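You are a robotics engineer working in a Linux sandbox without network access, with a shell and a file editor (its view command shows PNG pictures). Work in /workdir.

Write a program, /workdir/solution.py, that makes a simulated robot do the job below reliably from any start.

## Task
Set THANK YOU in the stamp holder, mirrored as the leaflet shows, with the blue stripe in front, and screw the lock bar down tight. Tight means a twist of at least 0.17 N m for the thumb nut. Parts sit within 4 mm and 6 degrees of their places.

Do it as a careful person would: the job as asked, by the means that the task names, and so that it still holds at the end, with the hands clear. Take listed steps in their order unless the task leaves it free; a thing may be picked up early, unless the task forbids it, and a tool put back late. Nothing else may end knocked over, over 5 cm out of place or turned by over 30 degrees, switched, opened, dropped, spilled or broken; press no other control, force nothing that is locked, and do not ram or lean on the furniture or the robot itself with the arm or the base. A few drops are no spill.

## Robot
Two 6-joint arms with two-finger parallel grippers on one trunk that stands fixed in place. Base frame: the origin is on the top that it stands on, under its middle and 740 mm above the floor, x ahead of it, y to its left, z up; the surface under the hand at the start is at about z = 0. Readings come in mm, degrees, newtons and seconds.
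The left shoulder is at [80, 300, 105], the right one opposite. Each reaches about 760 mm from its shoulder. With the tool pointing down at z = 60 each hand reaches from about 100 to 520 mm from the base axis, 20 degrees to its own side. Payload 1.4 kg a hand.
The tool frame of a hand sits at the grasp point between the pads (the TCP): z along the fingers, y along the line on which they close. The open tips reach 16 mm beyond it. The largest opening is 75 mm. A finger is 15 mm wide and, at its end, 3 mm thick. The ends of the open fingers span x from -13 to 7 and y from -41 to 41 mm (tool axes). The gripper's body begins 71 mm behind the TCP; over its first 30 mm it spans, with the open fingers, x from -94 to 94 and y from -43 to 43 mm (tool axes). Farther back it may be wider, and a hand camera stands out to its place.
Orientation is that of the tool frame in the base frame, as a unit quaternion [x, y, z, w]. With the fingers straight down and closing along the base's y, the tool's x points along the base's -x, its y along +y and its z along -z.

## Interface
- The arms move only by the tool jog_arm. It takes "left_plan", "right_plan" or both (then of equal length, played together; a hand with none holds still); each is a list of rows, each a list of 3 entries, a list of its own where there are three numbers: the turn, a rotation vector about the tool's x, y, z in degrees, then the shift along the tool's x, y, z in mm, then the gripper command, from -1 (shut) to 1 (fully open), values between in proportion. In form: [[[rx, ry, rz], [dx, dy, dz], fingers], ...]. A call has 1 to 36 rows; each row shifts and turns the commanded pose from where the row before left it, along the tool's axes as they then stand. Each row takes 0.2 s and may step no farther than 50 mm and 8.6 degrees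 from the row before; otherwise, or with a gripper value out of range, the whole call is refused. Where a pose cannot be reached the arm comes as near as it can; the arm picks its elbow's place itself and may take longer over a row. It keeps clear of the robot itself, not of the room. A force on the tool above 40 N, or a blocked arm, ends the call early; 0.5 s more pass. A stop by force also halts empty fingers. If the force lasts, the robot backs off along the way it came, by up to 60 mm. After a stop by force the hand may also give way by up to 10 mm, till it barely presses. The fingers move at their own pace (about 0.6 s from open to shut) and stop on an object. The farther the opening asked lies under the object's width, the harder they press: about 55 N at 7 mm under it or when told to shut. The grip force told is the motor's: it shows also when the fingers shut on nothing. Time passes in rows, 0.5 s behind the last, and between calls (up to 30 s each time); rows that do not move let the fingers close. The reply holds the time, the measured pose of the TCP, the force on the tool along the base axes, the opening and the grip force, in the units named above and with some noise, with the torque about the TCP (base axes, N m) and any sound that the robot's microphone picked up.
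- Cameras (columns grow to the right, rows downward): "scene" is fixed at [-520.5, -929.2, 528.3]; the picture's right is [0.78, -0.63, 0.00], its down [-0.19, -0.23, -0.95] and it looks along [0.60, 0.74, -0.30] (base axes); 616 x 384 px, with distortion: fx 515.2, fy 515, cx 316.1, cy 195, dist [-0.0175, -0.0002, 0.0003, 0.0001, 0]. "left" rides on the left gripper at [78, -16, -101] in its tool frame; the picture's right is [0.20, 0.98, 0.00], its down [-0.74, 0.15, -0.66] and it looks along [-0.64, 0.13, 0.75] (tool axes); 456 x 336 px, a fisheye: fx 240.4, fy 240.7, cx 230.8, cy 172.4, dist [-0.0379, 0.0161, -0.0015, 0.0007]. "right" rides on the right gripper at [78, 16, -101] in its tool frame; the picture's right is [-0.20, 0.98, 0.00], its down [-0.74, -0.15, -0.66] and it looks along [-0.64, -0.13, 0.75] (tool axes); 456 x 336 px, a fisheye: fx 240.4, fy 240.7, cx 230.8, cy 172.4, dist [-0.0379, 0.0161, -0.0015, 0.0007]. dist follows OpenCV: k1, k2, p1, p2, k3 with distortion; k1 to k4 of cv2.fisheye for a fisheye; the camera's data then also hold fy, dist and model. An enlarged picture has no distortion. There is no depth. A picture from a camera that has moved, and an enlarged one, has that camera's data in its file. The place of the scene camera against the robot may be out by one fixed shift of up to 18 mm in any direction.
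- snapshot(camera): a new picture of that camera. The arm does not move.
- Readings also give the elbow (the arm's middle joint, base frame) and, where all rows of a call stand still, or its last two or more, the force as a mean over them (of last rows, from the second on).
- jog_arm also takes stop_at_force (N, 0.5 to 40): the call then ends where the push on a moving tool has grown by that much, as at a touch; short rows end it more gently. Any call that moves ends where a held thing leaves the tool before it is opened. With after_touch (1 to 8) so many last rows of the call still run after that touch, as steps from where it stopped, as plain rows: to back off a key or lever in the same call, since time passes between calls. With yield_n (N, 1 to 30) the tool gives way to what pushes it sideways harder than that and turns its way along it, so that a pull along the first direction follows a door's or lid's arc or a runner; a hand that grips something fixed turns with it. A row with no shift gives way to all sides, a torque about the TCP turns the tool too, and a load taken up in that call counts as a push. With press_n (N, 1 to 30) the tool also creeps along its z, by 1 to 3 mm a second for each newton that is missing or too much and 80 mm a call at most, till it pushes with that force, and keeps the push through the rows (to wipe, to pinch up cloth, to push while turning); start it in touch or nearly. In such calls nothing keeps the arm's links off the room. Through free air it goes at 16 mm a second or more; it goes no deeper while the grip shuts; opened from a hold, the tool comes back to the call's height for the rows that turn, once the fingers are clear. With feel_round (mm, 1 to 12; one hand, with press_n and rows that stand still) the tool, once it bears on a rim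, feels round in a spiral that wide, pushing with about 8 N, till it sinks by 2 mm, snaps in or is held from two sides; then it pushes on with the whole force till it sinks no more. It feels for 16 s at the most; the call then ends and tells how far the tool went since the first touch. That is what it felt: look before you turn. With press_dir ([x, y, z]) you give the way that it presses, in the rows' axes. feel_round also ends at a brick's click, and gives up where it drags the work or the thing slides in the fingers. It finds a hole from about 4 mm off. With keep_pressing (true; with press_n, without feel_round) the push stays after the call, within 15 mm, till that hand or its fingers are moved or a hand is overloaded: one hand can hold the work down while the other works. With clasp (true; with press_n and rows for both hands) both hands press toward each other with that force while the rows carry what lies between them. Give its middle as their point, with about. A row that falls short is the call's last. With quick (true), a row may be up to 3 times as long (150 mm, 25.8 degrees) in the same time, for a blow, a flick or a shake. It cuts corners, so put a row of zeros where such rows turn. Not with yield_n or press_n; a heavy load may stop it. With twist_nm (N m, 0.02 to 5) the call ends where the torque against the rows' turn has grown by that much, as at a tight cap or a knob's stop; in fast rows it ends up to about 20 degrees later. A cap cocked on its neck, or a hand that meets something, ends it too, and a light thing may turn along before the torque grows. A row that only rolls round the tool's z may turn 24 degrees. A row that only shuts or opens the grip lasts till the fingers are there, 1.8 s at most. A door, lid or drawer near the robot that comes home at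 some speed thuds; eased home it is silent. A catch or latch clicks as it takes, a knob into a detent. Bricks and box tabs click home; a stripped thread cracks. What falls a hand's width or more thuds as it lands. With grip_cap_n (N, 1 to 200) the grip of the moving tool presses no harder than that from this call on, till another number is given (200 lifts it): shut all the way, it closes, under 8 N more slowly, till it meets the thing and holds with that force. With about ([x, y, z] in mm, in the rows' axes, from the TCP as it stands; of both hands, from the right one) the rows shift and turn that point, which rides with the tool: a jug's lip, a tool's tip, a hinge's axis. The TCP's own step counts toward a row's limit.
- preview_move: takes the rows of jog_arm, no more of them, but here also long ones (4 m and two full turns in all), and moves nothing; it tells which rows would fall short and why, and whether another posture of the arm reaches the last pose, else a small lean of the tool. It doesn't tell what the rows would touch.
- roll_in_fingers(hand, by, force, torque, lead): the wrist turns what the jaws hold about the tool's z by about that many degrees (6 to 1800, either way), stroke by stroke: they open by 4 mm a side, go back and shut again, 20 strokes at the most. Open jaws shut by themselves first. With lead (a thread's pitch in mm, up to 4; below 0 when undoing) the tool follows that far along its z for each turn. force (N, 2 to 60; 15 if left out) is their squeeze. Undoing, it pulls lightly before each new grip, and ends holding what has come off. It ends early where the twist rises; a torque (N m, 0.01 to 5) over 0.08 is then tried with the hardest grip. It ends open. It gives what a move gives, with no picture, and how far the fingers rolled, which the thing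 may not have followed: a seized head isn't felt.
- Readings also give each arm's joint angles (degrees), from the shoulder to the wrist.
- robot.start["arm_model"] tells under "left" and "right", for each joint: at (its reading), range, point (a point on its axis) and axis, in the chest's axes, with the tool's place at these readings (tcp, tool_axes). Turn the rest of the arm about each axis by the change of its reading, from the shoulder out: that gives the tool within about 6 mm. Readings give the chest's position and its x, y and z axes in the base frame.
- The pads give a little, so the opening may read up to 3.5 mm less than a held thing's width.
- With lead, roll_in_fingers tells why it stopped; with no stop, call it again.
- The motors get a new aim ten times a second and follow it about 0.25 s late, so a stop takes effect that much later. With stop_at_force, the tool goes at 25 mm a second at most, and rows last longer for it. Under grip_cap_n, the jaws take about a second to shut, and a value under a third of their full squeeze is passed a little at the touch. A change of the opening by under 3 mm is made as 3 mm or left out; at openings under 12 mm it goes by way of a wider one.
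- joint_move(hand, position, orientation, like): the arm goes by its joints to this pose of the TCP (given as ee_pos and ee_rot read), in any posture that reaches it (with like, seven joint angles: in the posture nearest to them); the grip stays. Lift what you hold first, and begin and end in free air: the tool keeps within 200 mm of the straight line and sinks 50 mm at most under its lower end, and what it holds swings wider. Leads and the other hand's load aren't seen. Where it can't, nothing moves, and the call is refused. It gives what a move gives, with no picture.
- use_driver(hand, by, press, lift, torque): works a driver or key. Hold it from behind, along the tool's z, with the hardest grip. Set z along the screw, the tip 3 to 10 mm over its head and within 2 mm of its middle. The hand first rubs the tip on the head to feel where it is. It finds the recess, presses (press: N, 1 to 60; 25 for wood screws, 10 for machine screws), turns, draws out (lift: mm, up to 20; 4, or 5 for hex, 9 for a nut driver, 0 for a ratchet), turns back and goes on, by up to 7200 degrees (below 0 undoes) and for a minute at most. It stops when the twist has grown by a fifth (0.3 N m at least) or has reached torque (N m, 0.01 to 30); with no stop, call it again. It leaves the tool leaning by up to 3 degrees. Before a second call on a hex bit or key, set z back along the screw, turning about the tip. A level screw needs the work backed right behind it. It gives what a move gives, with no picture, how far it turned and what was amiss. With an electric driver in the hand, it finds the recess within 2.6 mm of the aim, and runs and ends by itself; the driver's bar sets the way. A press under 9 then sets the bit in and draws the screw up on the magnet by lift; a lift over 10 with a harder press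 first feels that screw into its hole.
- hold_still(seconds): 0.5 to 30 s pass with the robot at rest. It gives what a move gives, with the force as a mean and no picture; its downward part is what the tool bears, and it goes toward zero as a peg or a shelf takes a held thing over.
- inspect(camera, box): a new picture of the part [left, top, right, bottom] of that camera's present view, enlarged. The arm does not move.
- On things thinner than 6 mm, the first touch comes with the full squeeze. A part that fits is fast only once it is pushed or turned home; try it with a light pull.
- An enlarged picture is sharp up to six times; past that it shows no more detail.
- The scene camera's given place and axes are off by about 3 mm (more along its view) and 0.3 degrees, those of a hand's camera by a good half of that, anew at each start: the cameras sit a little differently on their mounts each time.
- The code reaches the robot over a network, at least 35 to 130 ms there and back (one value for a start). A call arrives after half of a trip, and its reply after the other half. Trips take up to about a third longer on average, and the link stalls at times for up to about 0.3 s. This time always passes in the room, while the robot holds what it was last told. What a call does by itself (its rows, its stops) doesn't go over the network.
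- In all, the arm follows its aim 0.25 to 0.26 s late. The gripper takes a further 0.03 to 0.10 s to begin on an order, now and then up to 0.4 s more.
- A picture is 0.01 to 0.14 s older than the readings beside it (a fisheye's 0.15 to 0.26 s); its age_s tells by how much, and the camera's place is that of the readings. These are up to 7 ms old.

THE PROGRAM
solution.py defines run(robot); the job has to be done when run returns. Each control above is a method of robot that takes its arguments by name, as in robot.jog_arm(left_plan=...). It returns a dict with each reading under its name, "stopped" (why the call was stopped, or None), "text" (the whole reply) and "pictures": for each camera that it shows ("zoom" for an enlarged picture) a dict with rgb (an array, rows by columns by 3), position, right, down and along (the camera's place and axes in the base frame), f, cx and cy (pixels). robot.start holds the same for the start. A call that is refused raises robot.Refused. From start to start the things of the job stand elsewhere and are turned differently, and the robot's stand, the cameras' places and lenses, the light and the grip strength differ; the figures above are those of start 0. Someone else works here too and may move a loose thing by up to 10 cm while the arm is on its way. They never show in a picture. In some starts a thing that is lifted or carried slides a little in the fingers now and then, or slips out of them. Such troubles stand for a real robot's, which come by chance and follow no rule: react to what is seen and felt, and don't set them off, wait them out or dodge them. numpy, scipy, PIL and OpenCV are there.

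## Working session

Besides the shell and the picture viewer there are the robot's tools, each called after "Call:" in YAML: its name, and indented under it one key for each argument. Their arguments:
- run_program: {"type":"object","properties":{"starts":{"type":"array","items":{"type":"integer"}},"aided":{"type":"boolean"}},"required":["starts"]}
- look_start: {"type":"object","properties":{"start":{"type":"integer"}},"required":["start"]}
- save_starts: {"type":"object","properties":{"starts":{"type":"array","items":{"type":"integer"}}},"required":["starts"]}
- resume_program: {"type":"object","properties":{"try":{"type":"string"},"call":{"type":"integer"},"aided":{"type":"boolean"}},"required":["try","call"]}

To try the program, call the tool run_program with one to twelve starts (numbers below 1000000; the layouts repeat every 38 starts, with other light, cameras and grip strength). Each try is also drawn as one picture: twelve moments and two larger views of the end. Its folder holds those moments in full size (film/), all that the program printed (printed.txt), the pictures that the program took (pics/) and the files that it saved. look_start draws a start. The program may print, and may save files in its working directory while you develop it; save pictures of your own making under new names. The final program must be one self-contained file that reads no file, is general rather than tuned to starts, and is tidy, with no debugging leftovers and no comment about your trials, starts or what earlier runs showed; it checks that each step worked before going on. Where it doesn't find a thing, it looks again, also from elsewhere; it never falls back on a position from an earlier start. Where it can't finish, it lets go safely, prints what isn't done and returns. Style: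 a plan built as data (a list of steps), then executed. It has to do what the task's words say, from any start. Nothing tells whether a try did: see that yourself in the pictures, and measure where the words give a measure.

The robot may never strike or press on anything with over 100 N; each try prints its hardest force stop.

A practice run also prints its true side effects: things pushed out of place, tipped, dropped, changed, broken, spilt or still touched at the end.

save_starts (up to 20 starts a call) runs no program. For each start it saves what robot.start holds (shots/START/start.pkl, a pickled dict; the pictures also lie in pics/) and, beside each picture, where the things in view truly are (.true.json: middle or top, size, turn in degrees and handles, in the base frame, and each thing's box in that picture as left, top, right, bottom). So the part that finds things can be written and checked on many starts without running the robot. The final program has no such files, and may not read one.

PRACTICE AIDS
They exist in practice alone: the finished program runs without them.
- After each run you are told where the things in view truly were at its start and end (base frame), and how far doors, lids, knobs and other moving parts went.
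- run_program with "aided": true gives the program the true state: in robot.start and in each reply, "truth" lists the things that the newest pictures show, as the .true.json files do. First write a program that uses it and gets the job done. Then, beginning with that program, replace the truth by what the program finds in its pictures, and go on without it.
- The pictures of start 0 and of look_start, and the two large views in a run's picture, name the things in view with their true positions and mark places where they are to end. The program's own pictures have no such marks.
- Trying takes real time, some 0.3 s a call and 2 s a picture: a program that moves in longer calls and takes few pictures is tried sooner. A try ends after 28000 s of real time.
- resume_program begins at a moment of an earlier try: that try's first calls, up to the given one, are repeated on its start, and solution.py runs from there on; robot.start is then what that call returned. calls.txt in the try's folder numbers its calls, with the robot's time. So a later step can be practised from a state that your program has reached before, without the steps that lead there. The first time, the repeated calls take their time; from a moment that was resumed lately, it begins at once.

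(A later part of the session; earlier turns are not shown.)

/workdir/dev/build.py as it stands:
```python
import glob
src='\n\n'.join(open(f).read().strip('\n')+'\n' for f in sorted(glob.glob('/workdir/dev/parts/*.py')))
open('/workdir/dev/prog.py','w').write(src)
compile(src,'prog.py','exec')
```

```bash
cd /workdir && python dev/build.py && wc -l dev/prog.py dev/parts/*.py
```

```text
  2399 dev/prog.py
   192 dev/parts/10_geometry.py
   256 dev/parts/20_view.py
   208 dev/parts/30_shapes.py
   221 dev/parts/40_find.py
    88 dev/parts/50_calibration.py
   256 dev/parts/60_arm.py
   124 dev/parts/70_table.py
   178 dev/parts/75_plan.py
   221 dev/parts/80_look.py
   583 dev/parts/85_job.py
    52 dev/parts/90_run.py
  4778 total
```

```bash
cd /workdir && cat dev/parts/85_job.py dev/parts/90_run.py
```

```text
# ----------------------------------------------------------------- the job

def folded(swing, glance=0):
    """Joint angles of a raised, drawn-in arm; at glance 1 or -1 its camera looks straight down, inward or outward."""
    return np.array([swing, -5, 90 + 7 * abs(glance), 84, 90 - 35 * glance, 90 * glance], float)


SURVEY = [(-35, -1), (0, -1), (35, -1), (65, -1), (35, 1), (0, 1), (-35, 1), (-65, 1)]
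LEVERS = np.array([9, 9, 6, 4, 3, 2.5])     # about how far a degree of each joint moves the hand
BACK, FRONT = 1, -1
RUBBING, TIGHT = .14, .38       # torques in N m as read; the wrist's own friction makes up to 0.1 of them


class Job:
    """The skills that the plan's steps are made of."""

    def __init__(self, robot):
        self.robot, self.calibration = robot, Calibration()
        self.arms = [Arm(robot, name, self.calibration) for name in SIDES]
        self.table = Table(self.calibration)
        self.eyes, self.planner = Eyes(self.table), Planner(self.table, self.arms)
        self.arm = None
        self.left_at = None     # where a thing last left the fingers without standing in a known place
        self.surveys, self.leeway = 0, 30
        self.holder_lost, self.holder_sought = False, None      # the latter: with how many things fitted

    @property
    def holder(self):
        return self.calibration.holder

    @property
    def load(self):
        return self.arm and self.arm.load

    # Getting about

    def moving_points(self, arm):
        points = hand_points(arm.width)
        return np.vstack([points, apply(self.load.held, body_points(self.load.shape))]) if self.load else points

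    def rise(self, arm):
        """Go straight up till the hand and its load are above the parts of the stamp."""
        missing = CLEAR - apply(arm.tool, self.moving_points(arm))[:, 2].min()
        if missing > 0:
            arm.follow([arm.joints_near(shift(z=z) @ arm.tool) for z in np.linspace(0, missing, 5)[1:]], .25)

    def travel(self, arm, goal, then=None):
        """Go to these joint angles by the way that keeps best clear of everything.

        If the tool is to go on to the pose then, there has to be room for it there.
        """
        self.use(arm)
        self.rise(arm)
        points = self.moving_points(arm)

        def stops(route, count):
            return [q for a, b in zip([arm.q] + route, route) for q in np.linspace(a, b, count(a, b) + 1)[1:]]

        def risk(route):
            bodies = [arm.body_at(q, points) for q in stops(route, lambda a, b: int(abs((b - a) * LEVERS).max() / 25) + 1)]
            return sum(self.table.chart.crowding(p) + max(CLEAR - 8 - p[:, 2].min(), 0) for p in bodies) + .3 * len(route)

        routes = [[goal]]
        for least in ((130,), (170,), (215,), (100, 220), (170, 220)):
            with contextlib.suppress(Trouble):
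                start, end = arm.raised(arm.tool, *least), arm.raised(arm.tool_at(goal), *least)
                routes += [[start, end, goal], [start, folded(min(start[0], 45)), folded(min(end[0], 45)), end, goal]]
        work = [] if then is None else [arm.joints_near(then)]
        arm.find_aim()
        for route in sorted(routes, key=risk):
            path = stops(route, lambda a, b: 30 // len(route))
            passed = arm.passable(path + work)
            if passed == len(path + work):
                return arm.follow(route)
            if passed >= len(path):
                break
        self.planner.avoid(arm, arm.tool_at(goal) if then is None else then, 15)
        raise Blocked("the robot itself is in the way")

    def use(self, arm):
        """Only one arm works at a time; the other waits folded."""
        if self.arm not in (arm, None):
            self.travel(self.arm, PARKED)
        self.arm = arm

    # Finding the things

    def unfold(self):
        for arm in self.arms:
            arm.follow([arm.raised(arm.tool, z) for z in np.linspace(arm.tool[2, 3], TALLEST + 40, 5)[1:]], .3)
            arm.opening = 0
            arm.follow([folded(arm.q[0]), PARKED])

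    def survey(self):
        """Look over the whole table from above, from other places each time."""
        self.use(None)
        offset = (0, 17, -12, 8)[self.surveys % 4]
        self.surveys += 1
        views, seen = [], []
        for arm in self.arms:
            arm.opening = 0
            for swing, glance in SURVEY:
                arm.follow([folded(swing + offset, glance)])
                views.append(self.eyes.scan(arm, seen))
            arm.follow([PARKED])
        if not self.eyes.has_holder:
            raise Trouble("no holder to be seen")
        self.table.loose = []
        for camera, shape, sight in seen:
            self.table.note(shape, standing(camera(), shape, sight), sight.score)
        self.table.chart = Chart(views, [(thing.shape, thing.place) for thing in self.table.loose] + [(HOLDER, self.holder)])

    def viewpoints(self, point):
        """Bring a camera over a point from one side after another, with the nearer arm first; gives the arm each time."""
        for arm in sorted(self.arms, key=lambda arm: norm(point - arm_foot(arm.side)[:2])):
            x, y = point - arm_foot(arm.side)[:2]
            for roll, low in ((0, 120), (-70, 95), (70, 95)) if np.hypot(x, y) < 560 else ():
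                with contextlib.suppress(Blocked):
                    places = (arm.joints_near(tool_down(*point, z, np.degrees(np.arctan2(y, x)) + roll)) for z in range(low, 230, 30))
                    goal = next((q for q in places if self.table.chart.crowding(arm.body_at(q, hand_points(FULL_OPENING))) < 2), None)
                    if goal is not None:
                        arm.opening = FULL_OPENING
                        self.travel(arm, goal)
                        yield arm

    def cameras(self, point):
        """The working arm as it stands, then the viewpoints."""
        return itertools.chain([self.arm] if self.arm and norm(self.arm.tool[:2, 3] - point) < 100 else [], self.viewpoints(point))

    def calibrate(self):
        """Each arm looks at the holder from three sides, which tells how it differs from its readings."""
        for arm in self.viewpoints(self.holder[:2, 3]):
            self.eyes.see_holder(arm, reach=10)

    def check_holder(self, arm, covers=(), reach=5):
        """Look at the holder; if it does not show from here, it first has to be seen from elsewhere."""
        if not self.eyes.see_holder(arm, covers, reach) and self.holder_sought != len(self.table.fitted):
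            self.holder_lost = True
            raise Trouble("the holder is not to be seen")

    def seek_holder(self):
        if not any(self.eyes.see_holder(arm, reach=10) for arm in self.viewpoints(self.holder[:2, 3])):
            self.survey()
        self.holder_lost, self.holder_sought = False, len(self.table.fitted)

    def search(self, shape, point):
        """Look round a point from one side after another, till one more thing that may be of this shape is known."""
        known = len(self.table.candidates(shape))
        for arm in self.cameras(point):
            self.eyes.look_round(arm, point, shape is BAR)
            if len(self.table.candidates(shape)) > known:
                return

    def locate(self, shape):
        point, self.left_at = self.left_at, None
        if point is not None:
            self.search(shape, point)
        if not self.table.candidates(shape):
            self.survey()
        if not self.table.candidates(shape):
            raise Trouble("it is nowhere to be seen")
        return self.table.candidates(shape)[0]

    # Taking and setting down

    def approach(self, thing, move):
        """Go above a thing and look; tells whether it lies as the move expects."""
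        arm, shape = move.grasp.arm, thing.shape
        self.use(arm)
        arm.opening = move.grasp.width + 16
        tool = move.source @ move.grasp.reach
        self.travel(arm, arm.joints_near(shift(z=CLEAR - 5) @ tool), tool)
        self.table.loose.remove(thing)
        seen = self.eyes.look_over(arm, thing.place[:2, 3], 55)
        found = [other for other in seen if other.shape is shape]
        if (shape in (BAR, BAR_ON_SIDE) + ROUND or thing.weight > 2) and not found and all(apart(other.place, thing.place) > 14 for other in seen) \
                and (place := self.eyes.measure(arm, shape, move.source, 8)) is not None:
            found = [self.table.note(shape, place, 2)]
        for other in found:
            place = min(copies(shape, other.place), key=lambda place: abs(yaw_of(inv(move.source) @ place)))
            if apart(place, move.source) < 15 and abs(yaw_of(inv(move.source) @ place)) < 16:
                move.source = flat(*place[:2, 3], yaw_of(move.source if shape in ROUND else place))
                return True
        if not found:
            self.planner.avoid(arm, tool, 4)
            self.left_at = thing.place[:2, 3]
        return False

    def take(self, shape, move):
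        arm, grasp = move.grasp.arm, move.grasp
        gap = clearance(apply(move.source @ grasp.reach, hand_points(grasp.width + 8)), self.table.obstacles(move.source))
        arm.opening = grasp.width + 8 + 2 * np.clip((gap - 2) / 2, 0, 3)
        arm.slide(APPROACH @ move.source @ grasp.reach, speed=.4)
        place = self.eyes.measure(arm, shape, move.source)
        if place is None:
            raise Trouble("it is not there any more")
        place = flat(*place[:2, 3], yaw_of(move.source if shape in ROUND else place))
        tool = place @ grasp.reach
        if arm.can_jiggle(tool):
            arm.ease(shift(z=-4) @ APPROACH @ tool, shift(z=-5) @ APPROACH @ tool, tool, step=4)
            if abs(arm.tool[2, 3] - tool[2, 3]) < 6:
                arm.settle(place, inv(grasp.reach), np.array([3, 3, 3, 1.5, 1.5, 1.5]), 2)
        else:
            with contextlib.suppress(Interrupted):
                arm.slide(tool, speed=.1)
        if abs(arm.miss(place, inv(grasp.reach))[3:]).max() > 4.5:
            raise Trouble("the fingers did not get round it")
        arm.grip(0, grip_cap_n=200)
        if abs(arm.width + .8 - grasp.width) > (6 if shape in FALLEN_BLOCKS else 3.2):
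            raise Trouble("the grip missed it")
        held = inv(arm.tool) @ tool @ inv(grasp.pose)
        held[1, 3] -= apply(held, (0, 0, shape.grip_height))[1]
        self.table.forget(place)
        arm.load = Load(arm, shape, held)

    def pick_up(self, thing, move):
        """Lift a thing as the move says; tells whether that was possible."""
        try:
            if not self.approach(thing, move):
                return False
            self.take(thing.shape, move)
        except Trouble as trouble:
            self.planner.avoid(move.grasp.arm, move.source @ move.grasp.reach, 8)
            if isinstance(trouble, Blocked):
                return False
            raise
        self.rise(self.arm)
        self.load.look()
        return True

    def let_go(self, gap):
        """Open the fingers by this much on each side, and lift the hand."""
        arm = self.arm
        arm.grip(arm.width + 1 + 2 * gap)
        arm.load = None
        if abs(arm.tool[2, 1]) > .6:    # one finger is under the thing
            arm.slide(arm.tool @ shift(z=-15), speed=.2)
        self.rise(arm)

    def set_down(self, place):
        load, arm = self.load, self.arm
        self.travel(arm, arm.joints_near(shift(z=CLEAR) @ place @ inv(load.held)), place @ inv(load.held))
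        known = load.look()
        self.eyes.look_over(arm, place[:2, 3], 70)
        if not self.planner.is_free(load.shape, place, self.table.obstacles()):
            raise Trouble("its place on the table is taken")
        arm.follow([arm.joints_near(shift(z=z) @ place @ inv(load.held)) for z in (45, 30, 15)], .3)
        arm.ease(shift(z=-2) @ place @ inv(load.held), step=4)
        if self.height() > place[2, 3] + 12:
            raise Trouble("it did not reach the table")
        if known and tilt_of(place) < 5:
            self.table.note(load.shape, flat(*load.place[:2, 3], yaw_of(load.place)), 10)
        else:
            self.left_at = place[:2, 3]
        self.let_go(5)

    def fetch(self, shape, goals, lift, away=0):
        """Get a thing into a hand so that it can go to one of the goals in the holder; gives that goal."""
        for _ in range(30):
            thing = self.locate(shape)
            try:
                move = self.planner.righting(thing) if thing.shape is not shape else self.planner.fitting(
                    thing, [self.holder @ goal for goal in goals], self.holder @ lift @ inv(self.holder), away)
            except Trouble:
                self.table.loose.remove(thing)
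                self.left_at = thing.place[:2, 3]
                raise
            goal = inv(self.holder) @ move.target
            if self.pick_up(thing, move):
                if move.last and thing.shape is shape:
                    return goal
                self.set_down(move.target)
        raise Trouble("it cannot be got hold of")

    # Turning the holder

    def best_stroke(self, tool_at, strokes):
        """Choose an arm and one of the strokes: each is its worth and its first and last yaw, in whole tens."""
        best = (0, None)
        for arm in self.arms:
            efforts = {yaw: self.planner.effort(arm, tool_at(yaw), shift(z=15), 34, []) for yaw in range(0, 360, 10)}
            for worth, start, end in strokes:
                worst = max(efforts[yaw % 360] for yaw in range(min(start, end), max(start, end) + 1, 10))
                best = max(best, (worth / (1 + worst / 15), arm, start, end), key=lambda option: option[0])
        if best[1] is None:
            raise Trouble("it is out of reach")
        return best[1:]

    def make_room(self):
        """Take the stamp's parts out of the circle that the holder sweeps; tells whether that is clear now."""
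        for _ in range(10):
            near = [thing for thing in self.table.loose if SWEPT_RADIUS > norm(
                apply(thing.place, body_points(thing.shape))[:, :2] - self.holder[:2, 3], 1).min()]
            if not near or any(thing.shape.name in SPARE_LETTERS for thing in near):
                return not near
            move = self.planner.aside(near[0], box((-SWEPT_RADIUS,) * 3, (SWEPT_RADIUS,) * 3, flat(*self.holder[:2, 3], 0)))
            if self.pick_up(near[0], move):
                self.set_down(move.target)
        return False

    def face_front(self):
        """Turn the holder by its rib till the blue stripe is in front."""
        def round_rib(yaw, lift=0.0):
            return self.holder @ tool_down(0, 0, FLOOR + 7 + lift, yaw) @ PAD

        for _ in range(5):
            missing = wrap(FRONT_YAW - yaw_of(self.holder))
            if abs(missing) < self.leeway:
                return
            if not self.make_room():
                raise Trouble("there is no room to turn it")
            arm, start, end = self.best_stroke(round_rib, [(abs(missing) - abs(wrap(missing - turn)), start, start + turn)
< truncated lines 313-318 >
...rt))[3:]).max() > 4:
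                raise Trouble("the fingers did not get round its rib")
            arm.grip(0, grip_cap_n=200)
            if not -4 < arm.width - 2 * POCKET_INNER < 1.5:
                raise Trouble("the grip missed its rib")
            held, self.leeway = inv(arm.tool) @ self.holder, 12
            try:
                arm.follow([arm.joints_for(round_rib(yaw)) for yaw in np.linspace(start, end, 40)[1:]], .4)
            finally:
                self.calibration.reset_holder(arm.tool @ held)
            self.let_go(7)
            self.check_holder(arm, reach=10)
        raise Trouble("it does not turn")

    # Fitting the parts

    def carrying(self, goal):
        """The pose of the tool that has the load at this place in the holder."""
        return self.holder @ goal @ inv(self.load.held)

    def height(self):
        return self.load.place[2, 3]

    def aim(self):
        """Look at the load and at the holder under it."""
        load = self.load
        known = load.look()
        slid = to_vector(inv(load.taken) @ load.held)
        slid[3:] += np.cross(np.radians(slid[:3]), (0, 0, load.shape.grip_height))
        if not known or norm(slid[:3]) > 14 or norm(slid[3:]) > 6:
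            raise Trouble("it has shifted in the fingers")
        self.check_holder(load.arm, [box(load.shape.low, load.shape.high, load.place)])

    def row_of(self, row):
        return [thing for thing in self.table.fitted if thing.place[1, 3] * row > 0]

    def confirm(self, blocks):
        """Look from one place after another till these blocks were seen to sit in their pockets; gives those that do not."""
        for arm in self.cameras(self.holder[:2, 3]):
            self.eyes.see_holder(arm)
            seen = self.eyes.see_blocks(arm, blocks)
            blocks = [block for block in blocks if block not in seen]
            if not blocks:
                break
        return blocks

    def insert(self, shape, row, x):
        """Stand a block in a pocket: down beside its neighbour onto the rib, out to the wall, then down and home."""
        middle = row * POCKET_MIDDLE
        neighbour = min(self.row_of(row), key=lambda other: abs(other.place[0, 3] - x), default=None)
        away = np.sign(x - neighbour.place[0, 3]) if neighbour else -1
        high = away * max(away * x, away * neighbour.place[0, 3] + 24) if neighbour else min(x, LAST_LANE)
        low = np.clip(high, -LAST_LANE, LAST_LANE)
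        self.fetch(shape, [shift(x, middle, FLOOR)], shift(high - x, -2.5 * row, 43), away)
        arm = self.arm

        def at(along, outward, z):
            return self.carrying(shift(along, middle + row * outward, z))

        self.travel(arm, arm.joints_near(at(high, -2.5, CLEAR)))
        for _ in range(3):
            self.aim()
            arm.ease(at(high, -2.5, 51), step=4, fading=3)
            self.aim()
            arm.ease(at(high, -2.5, 48), at(high, -2.5, 27), fading=2)
            if self.height() < 33:
                arm.ease(at(low, -2.5, 26), at(low, -2.5, 25), at(low, -2.5, 16), at(low, 3, 16), at(low, 3, 9), at(x + 1.5, 1.5, 9))
            for along, outward in ((0, 5), (1.5, 7), (-1.5, 7)):
                if FLOOR + 2 < self.height() < WALL_TOP - 2:
                    arm.ease(at(low + along, outward, self.height()), at(low + along, outward - 1, 9), at(x + 1.5, 1.5, 9))
            if self.height() < FLOOR + 3:
                self.table.fitted.append(Thing(shape, shift((inv(self.holder) @ self.load.place)[0, 3], middle, FLOOR)))
                return self.let_go(6.5)
            arm.ease(at(low, -1, 30), at(high, -1, 55), step=4, fading=2)
        raise Trouble("it does not go in")

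    def set_block(self, name, row, x):
        if not self.table.fitted_at(BLOCKS[name], x):
            self.insert(BLOCKS[name], row, x)
        block = self.table.fitted[-1]
        if self.confirm([block]):
            self.table.fitted.remove(block)
            raise Trouble("it does not sit in its pocket")

    def check_rows(self):
        for row in (FRONT, BACK):
            amiss = self.confirm(self.row_of(row))
            if amiss:
                raise Trouble(" and ".join(block.shape.name for block in amiss) + " not seen in place")

    def rub(self, tool_at, has_sunk):
        """Move the tool round in ever wider rings till what it presses on has sunk."""
        for radius in (1.5, 3, 4.5):
            if not has_sunk():
                self.arm.ease(*[tool_at(*rot_z(angle)[:2, 0] * radius) for angle in range(0, 361, 45)], step=1.6, fading=2)

    def thread_on(self, goal, tolerance, sight):
        """Bring the hole or holes of the load over the studs, and feel them onto them; sight takes the aim."""
        arm, load = self.arm, self.load

        def over(height, x=0.0, y=0.0):
            return shift(x, y, STUD_TOP + height - goal[2, 3]) @ goal

        def has_sunk():
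            return self.height() < STUD_TOP - 3.3

        self.travel(arm, arm.joints_near(self.carrying(over(CLEAR - STUD_TOP))))
        for _ in range(4):
            sight()
            arm.ease(self.carrying(over(8)), self.carrying(over(7)), self.carrying(over(3)), step=4)
            arm.settle(self.holder @ over(3), load.held, tolerance, 2)
            arm.ease(self.carrying(over(-6)), step=1.5, fading=3)
            self.rub(lambda x, y: self.carrying(over(-6, x, y)), has_sunk)
            arm.ease(self.carrying(over(-10)), step=2, fading=4)
            if has_sunk():
                load.look()
                foot = apply(inv(self.holder @ goal) @ load.place, corners(load.shape.low, load.shape.high)[::2])
                if foot[:, 2].max() + goal[2, 3] < STUD_TOP - 1 and norm(foot.mean(0)[:2]) < 4.5:
                    return
            arm.ease(shift(z=STUD_TOP + 6 - self.height()) @ arm.tool, self.carrying(over(20)), step=3, fading=1)
        raise Trouble("it does not go on")

    def set_bar(self):
        if not self.table.fitted_at(BAR, 0):
            goal = self.fetch(BAR, [shift(z=STUD_TOP - 6)], shift(z=26))
            self.thread_on(goal, np.array([2, 1, .35, 1, 1, 1.5]), self.aim)
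            self.table.fitted.append(Thing(BAR, shift(z=RIB_TOP)))
            self.let_go(2)

    def come_over_rib(self, x, opening):
        """Bring the fingers over this point of the rib, closing across it; gives the arm, and its pose for a height of the tips."""
        def tool_at(yaw, tips=RIB_TOP + 6):
            return self.holder @ tool_down(x, 0, tips + TIP, yaw)

        arm, yaw, _ = self.best_stroke(tool_at, [(1, yaw, yaw) for yaw in (0, 180)])
        arm.opening = opening
        self.travel(arm, arm.joints_near(tool_at(yaw, CLEAR)))
        self.check_holder(arm)
        return arm, functools.partial(tool_at, yaw)

    def bar_is_down(self):
        """Feel with the shut fingers whether the bar lies on the rib."""
        top = RIB_TOP + BAR.high[2]
        arm, tips_at = self.come_over_rib(0, 0)
        arm.ease(tips_at(52), tips_at(51), tips_at(top - 8), step=4, fading=4)
        height = arm.tool[2, 3] - TIP
        arm.ease(tips_at(54), step=6, fading=1)
        return height < top + 2.3

    def work_down(self, x):
        """Take the bar by one end and rub it down its stud."""
        arm, tips_at = self.come_over_rib(x, 2 * BAR.high[1] + 14)
        arm.ease(tips_at(47), tips_at(46), tips_at(WALL_TOP + 2), step=4)
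        if abs(arm.miss(tips_at(WALL_TOP + 2))[3:]).max() > 4:
            raise Trouble("the fingers did not get round it")
        arm.grip(0, grip_cap_n=200)
        start = arm.tool[2, 3]
        self.rub(lambda dx, dy: shift(dx, dy) @ tips_at(RIB_TOP + 1), lambda: arm.tool[2, 3] < start - 3)
        self.let_go(5)

    def seat_bar(self):
        """The bar may hang on a stud's step or a wall's edge; then work its ends down in turn."""
        for x in (STUD_X + 3, -STUD_X - 3):
            if self.bar_is_down():
                return
            self.work_down(x)
        if not self.bar_is_down():
            raise Trouble("it does not go down")

    def set_nut(self, x):
        place = shift(x, 0, THREAD_TOP)

        def sight():
            self.arm.follow([self.arm.joints_near(self.carrying(shift(z=CLEAR - THREAD_TOP) @ goal) @ shift(x=-9))])
            self.aim()
            self.eyes.see_part(self.arm, STUD, shift(x, 0, STUD_TOP), [box(NUT.low, NUT.high, self.load.place)])

        if not self.table.fitted_at(NUT, x):
            goal = self.fetch(NUT, [place @ flat(0, 0, yaw) for yaw in (0, -25, 25)], shift(z=26))
            self.thread_on(goal, np.array([2, 2, 8, .7, .7, 1.2]), sight)
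            self.table.fitted.append(Thing(NUT, place))
            self.let_go(5)
        if not any(self.eyes.see_part(arm, NUT, place) for arm in self.cameras(apply(self.holder, (x, 0, 0))[:2])):
            self.table.fitted.pop()
            raise Trouble("it does not sit on its stud")

    # Screwing down

    def round_stud(self, nut, yaw, lift=0.0):
        """The pose of the tool that has the pads round a nut; yaw counts from the holder's rib."""
        return self.holder @ nut.place @ tool_down(0, 0, NUT.grip_height + lift, yaw) @ PAD

    def twist(self, arm, nut, start, end):
        """Turn a nut clockwise from one yaw of the hand to another; gives the torque that the hand then bears."""
        yaws = np.linspace(start, end, int((start - end) / 8) + 2)
        arm.drag([arm.joints_for(self.round_stud(nut, yaw)) for yaw in yaws[1:]])
        nut.place[2, 3] = max(nut.place[2, 3] - (start - end) / 360 * PITCH, NUT_SEAT)
        return arm.reply[arm.name + "_ft_torque"][2]

    def regrip(self, arm, nut, yaw, look):
        """Open the fingers, lift them clear, turn the hand back to yaw and take hold of the nut again."""
        if arm is not self.arm or apart(arm.tool, self.round_stud(nut, yaw)) > 12 or arm.opening > 0:
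            arm.opening = 2 * NUT.radius + 8
            self.travel(arm, arm.joints_near(self.round_stud(nut, yaw, 30)))
            self.eyes.see_holder(arm)
            look = True
        else:
            arm.grip(2 * NUT.radius + 8)
            now = yaw + wrap(yaw_of(arm.tool @ inv(self.round_stud(nut, yaw))) + 135) - 135
            arm.follow([arm.joints_near(self.round_stud(nut, now, 15))], .4)
            arm.follow([arm.joints_near(self.round_stud(nut, turn, 15)) for turn in np.linspace(now, yaw, 8)], 1)
        if look and not self.eyes.see_part(arm, NUT, nut.place):
            self.check_holder(arm)
        arm.ease(self.round_stud(nut, yaw, 11), self.round_stud(nut, yaw, 10), self.round_stud(nut, yaw), step=4, fading=5)
        if abs(arm.miss(self.round_stud(nut, yaw))[3:]).max() > 4:
            raise Trouble("the fingers did not get round the nut")
        arm.grip(0, grip_cap_n=200)
        if not -4 < arm.width - 2 * NUT.radius < 1.5:
            raise Trouble("the grip missed the nut")

    def tighten(self, x):
        """Screw a nut down stroke by stroke, till two grips in a row have met the torque."""
        nut = self.table.fitted_at(NUT, x)

        def aslant(yaw):
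            return max(abs(wrap(yaw, 180)) - 25, 0)

        arm, start, end = self.best_stroke(functools.partial(self.round_stud, nut), [
            (span - 1.5 * (aslant(start) + aslant(start - span)), start, start - span)
            for start in range(0, 360, 10) for span in range(60, 240, 10)])
        was_tight = False
        for stroke in range(int(12 * 360 / (start - end))):
            self.regrip(arm, nut, start, stroke % 2 == 0)
            yaw, torque = start, RUBBING if was_tight else 0
            while yaw > end and torque < TIGHT:
                step = 7 if torque >= RUBBING else 24 if nut.place[2, 3] < NUT_SEAT + 2 else 80
                torque = self.twist(arm, nut, yaw, max(yaw - step, end))
                yaw -= step
            if torque >= TIGHT and was_tight and start - yaw < 90:
                return self.let_go(4)
            was_tight = torque >= TIGHT
        raise Trouble("it does not get tight")

    # Ending well

    def recover(self):
        """Get the working hand free and clear, setting down what it holds."""
        arm = self.arm
        if arm is None:
            return
        arm.read(self.robot.hold_still(seconds=.5))
        if self.load and not self.load.is_there():
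            self.left_at, arm.load = self.load.place[:2, 3], None
        if self.load:
            self.planner.avoid(arm, arm.tool, 1.5)
            self.set_down(self.planner.spot_for(self.load))
        elif arm.opening == 0:
            self.let_go(4)
        self.rise(arm)
        if self.holder_lost:
            self.seek_holder()

    def finish(self):
        self.holder_lost = False
        self.recover()
        self.use(None)
# ---------------------------------------------------------------- the plan

PLAN = [
    ("raise the arms", Job.unfold),
    ("find the parts", Job.survey),
    ("measure the arms against the holder", Job.calibrate),
    ("turn the blue stripe to the front", Job.face_front),
    ("set T", Job.set_block, "T", BACK, 41.1),
    ("set H", Job.set_block, "H", BACK, 21.1),
    ("set A", Job.set_block, "A", BACK, 1.1),
    ("set N", Job.set_block, "N", BACK, -18.9),
    ("set K", Job.set_block, "K", BACK, -38.9),
    ("set Y", Job.set_block, "Y", FRONT, 16.0),
    ("set O", Job.set_block, "O", FRONT, -4.0),
    ("set U", Job.set_block, "U", FRONT, -24.0),
    ("set the right heart", Job.set_block, "heart", FRONT, 41.1),
    ("set the left heart", Job.set_block, "heart", FRONT, -38.9),
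    ("check both rows", Job.check_rows),
    ("put the lock bar on", Job.set_bar),
    ("get the lock bar down onto the rib", Job.seat_bar),
    ("put the right nut on", Job.set_nut, STUD_X),
    ("put the left nut on", Job.set_nut, -STUD_X),
    ("tighten the right nut", Job.tighten, STUD_X),
    ("tighten the left nut", Job.tighten, -STUD_X),
    ("take the hands away", Job.finish),
]
DISPENSABLE = (Job.face_front, Job.check_rows, Job.seat_bar)     # the rest is still worth doing without these
ATTEMPTS = 6


def carry_out(job, title, skill, *arguments):
    """Try a step till it works; tells whether it did."""
    for _ in range(ATTEMPTS):
        try:
            skill(job, *arguments)
            return True
        except (Trouble, job.robot.Refused) as trouble:
            print(f"{title}: {trouble}")
        for _ in range(ATTEMPTS):
            with contextlib.suppress(Trouble, job.robot.Refused):
                job.recover()
                break
    return False


def run(robot):
    job, undone = Job(robot), []
    for title, skill, *arguments in PLAN:
        stuck = any(other not in DISPENSABLE for _, other in undone)
        if stuck and skill is not Job.finish or not carry_out(job, title, skill, *arguments):
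            undone.append((title, skill))
    print("Not done: " + "; ".join(title for title, _ in undone) if undone else "THANK YOU is set and the lock bar is tight.")
```

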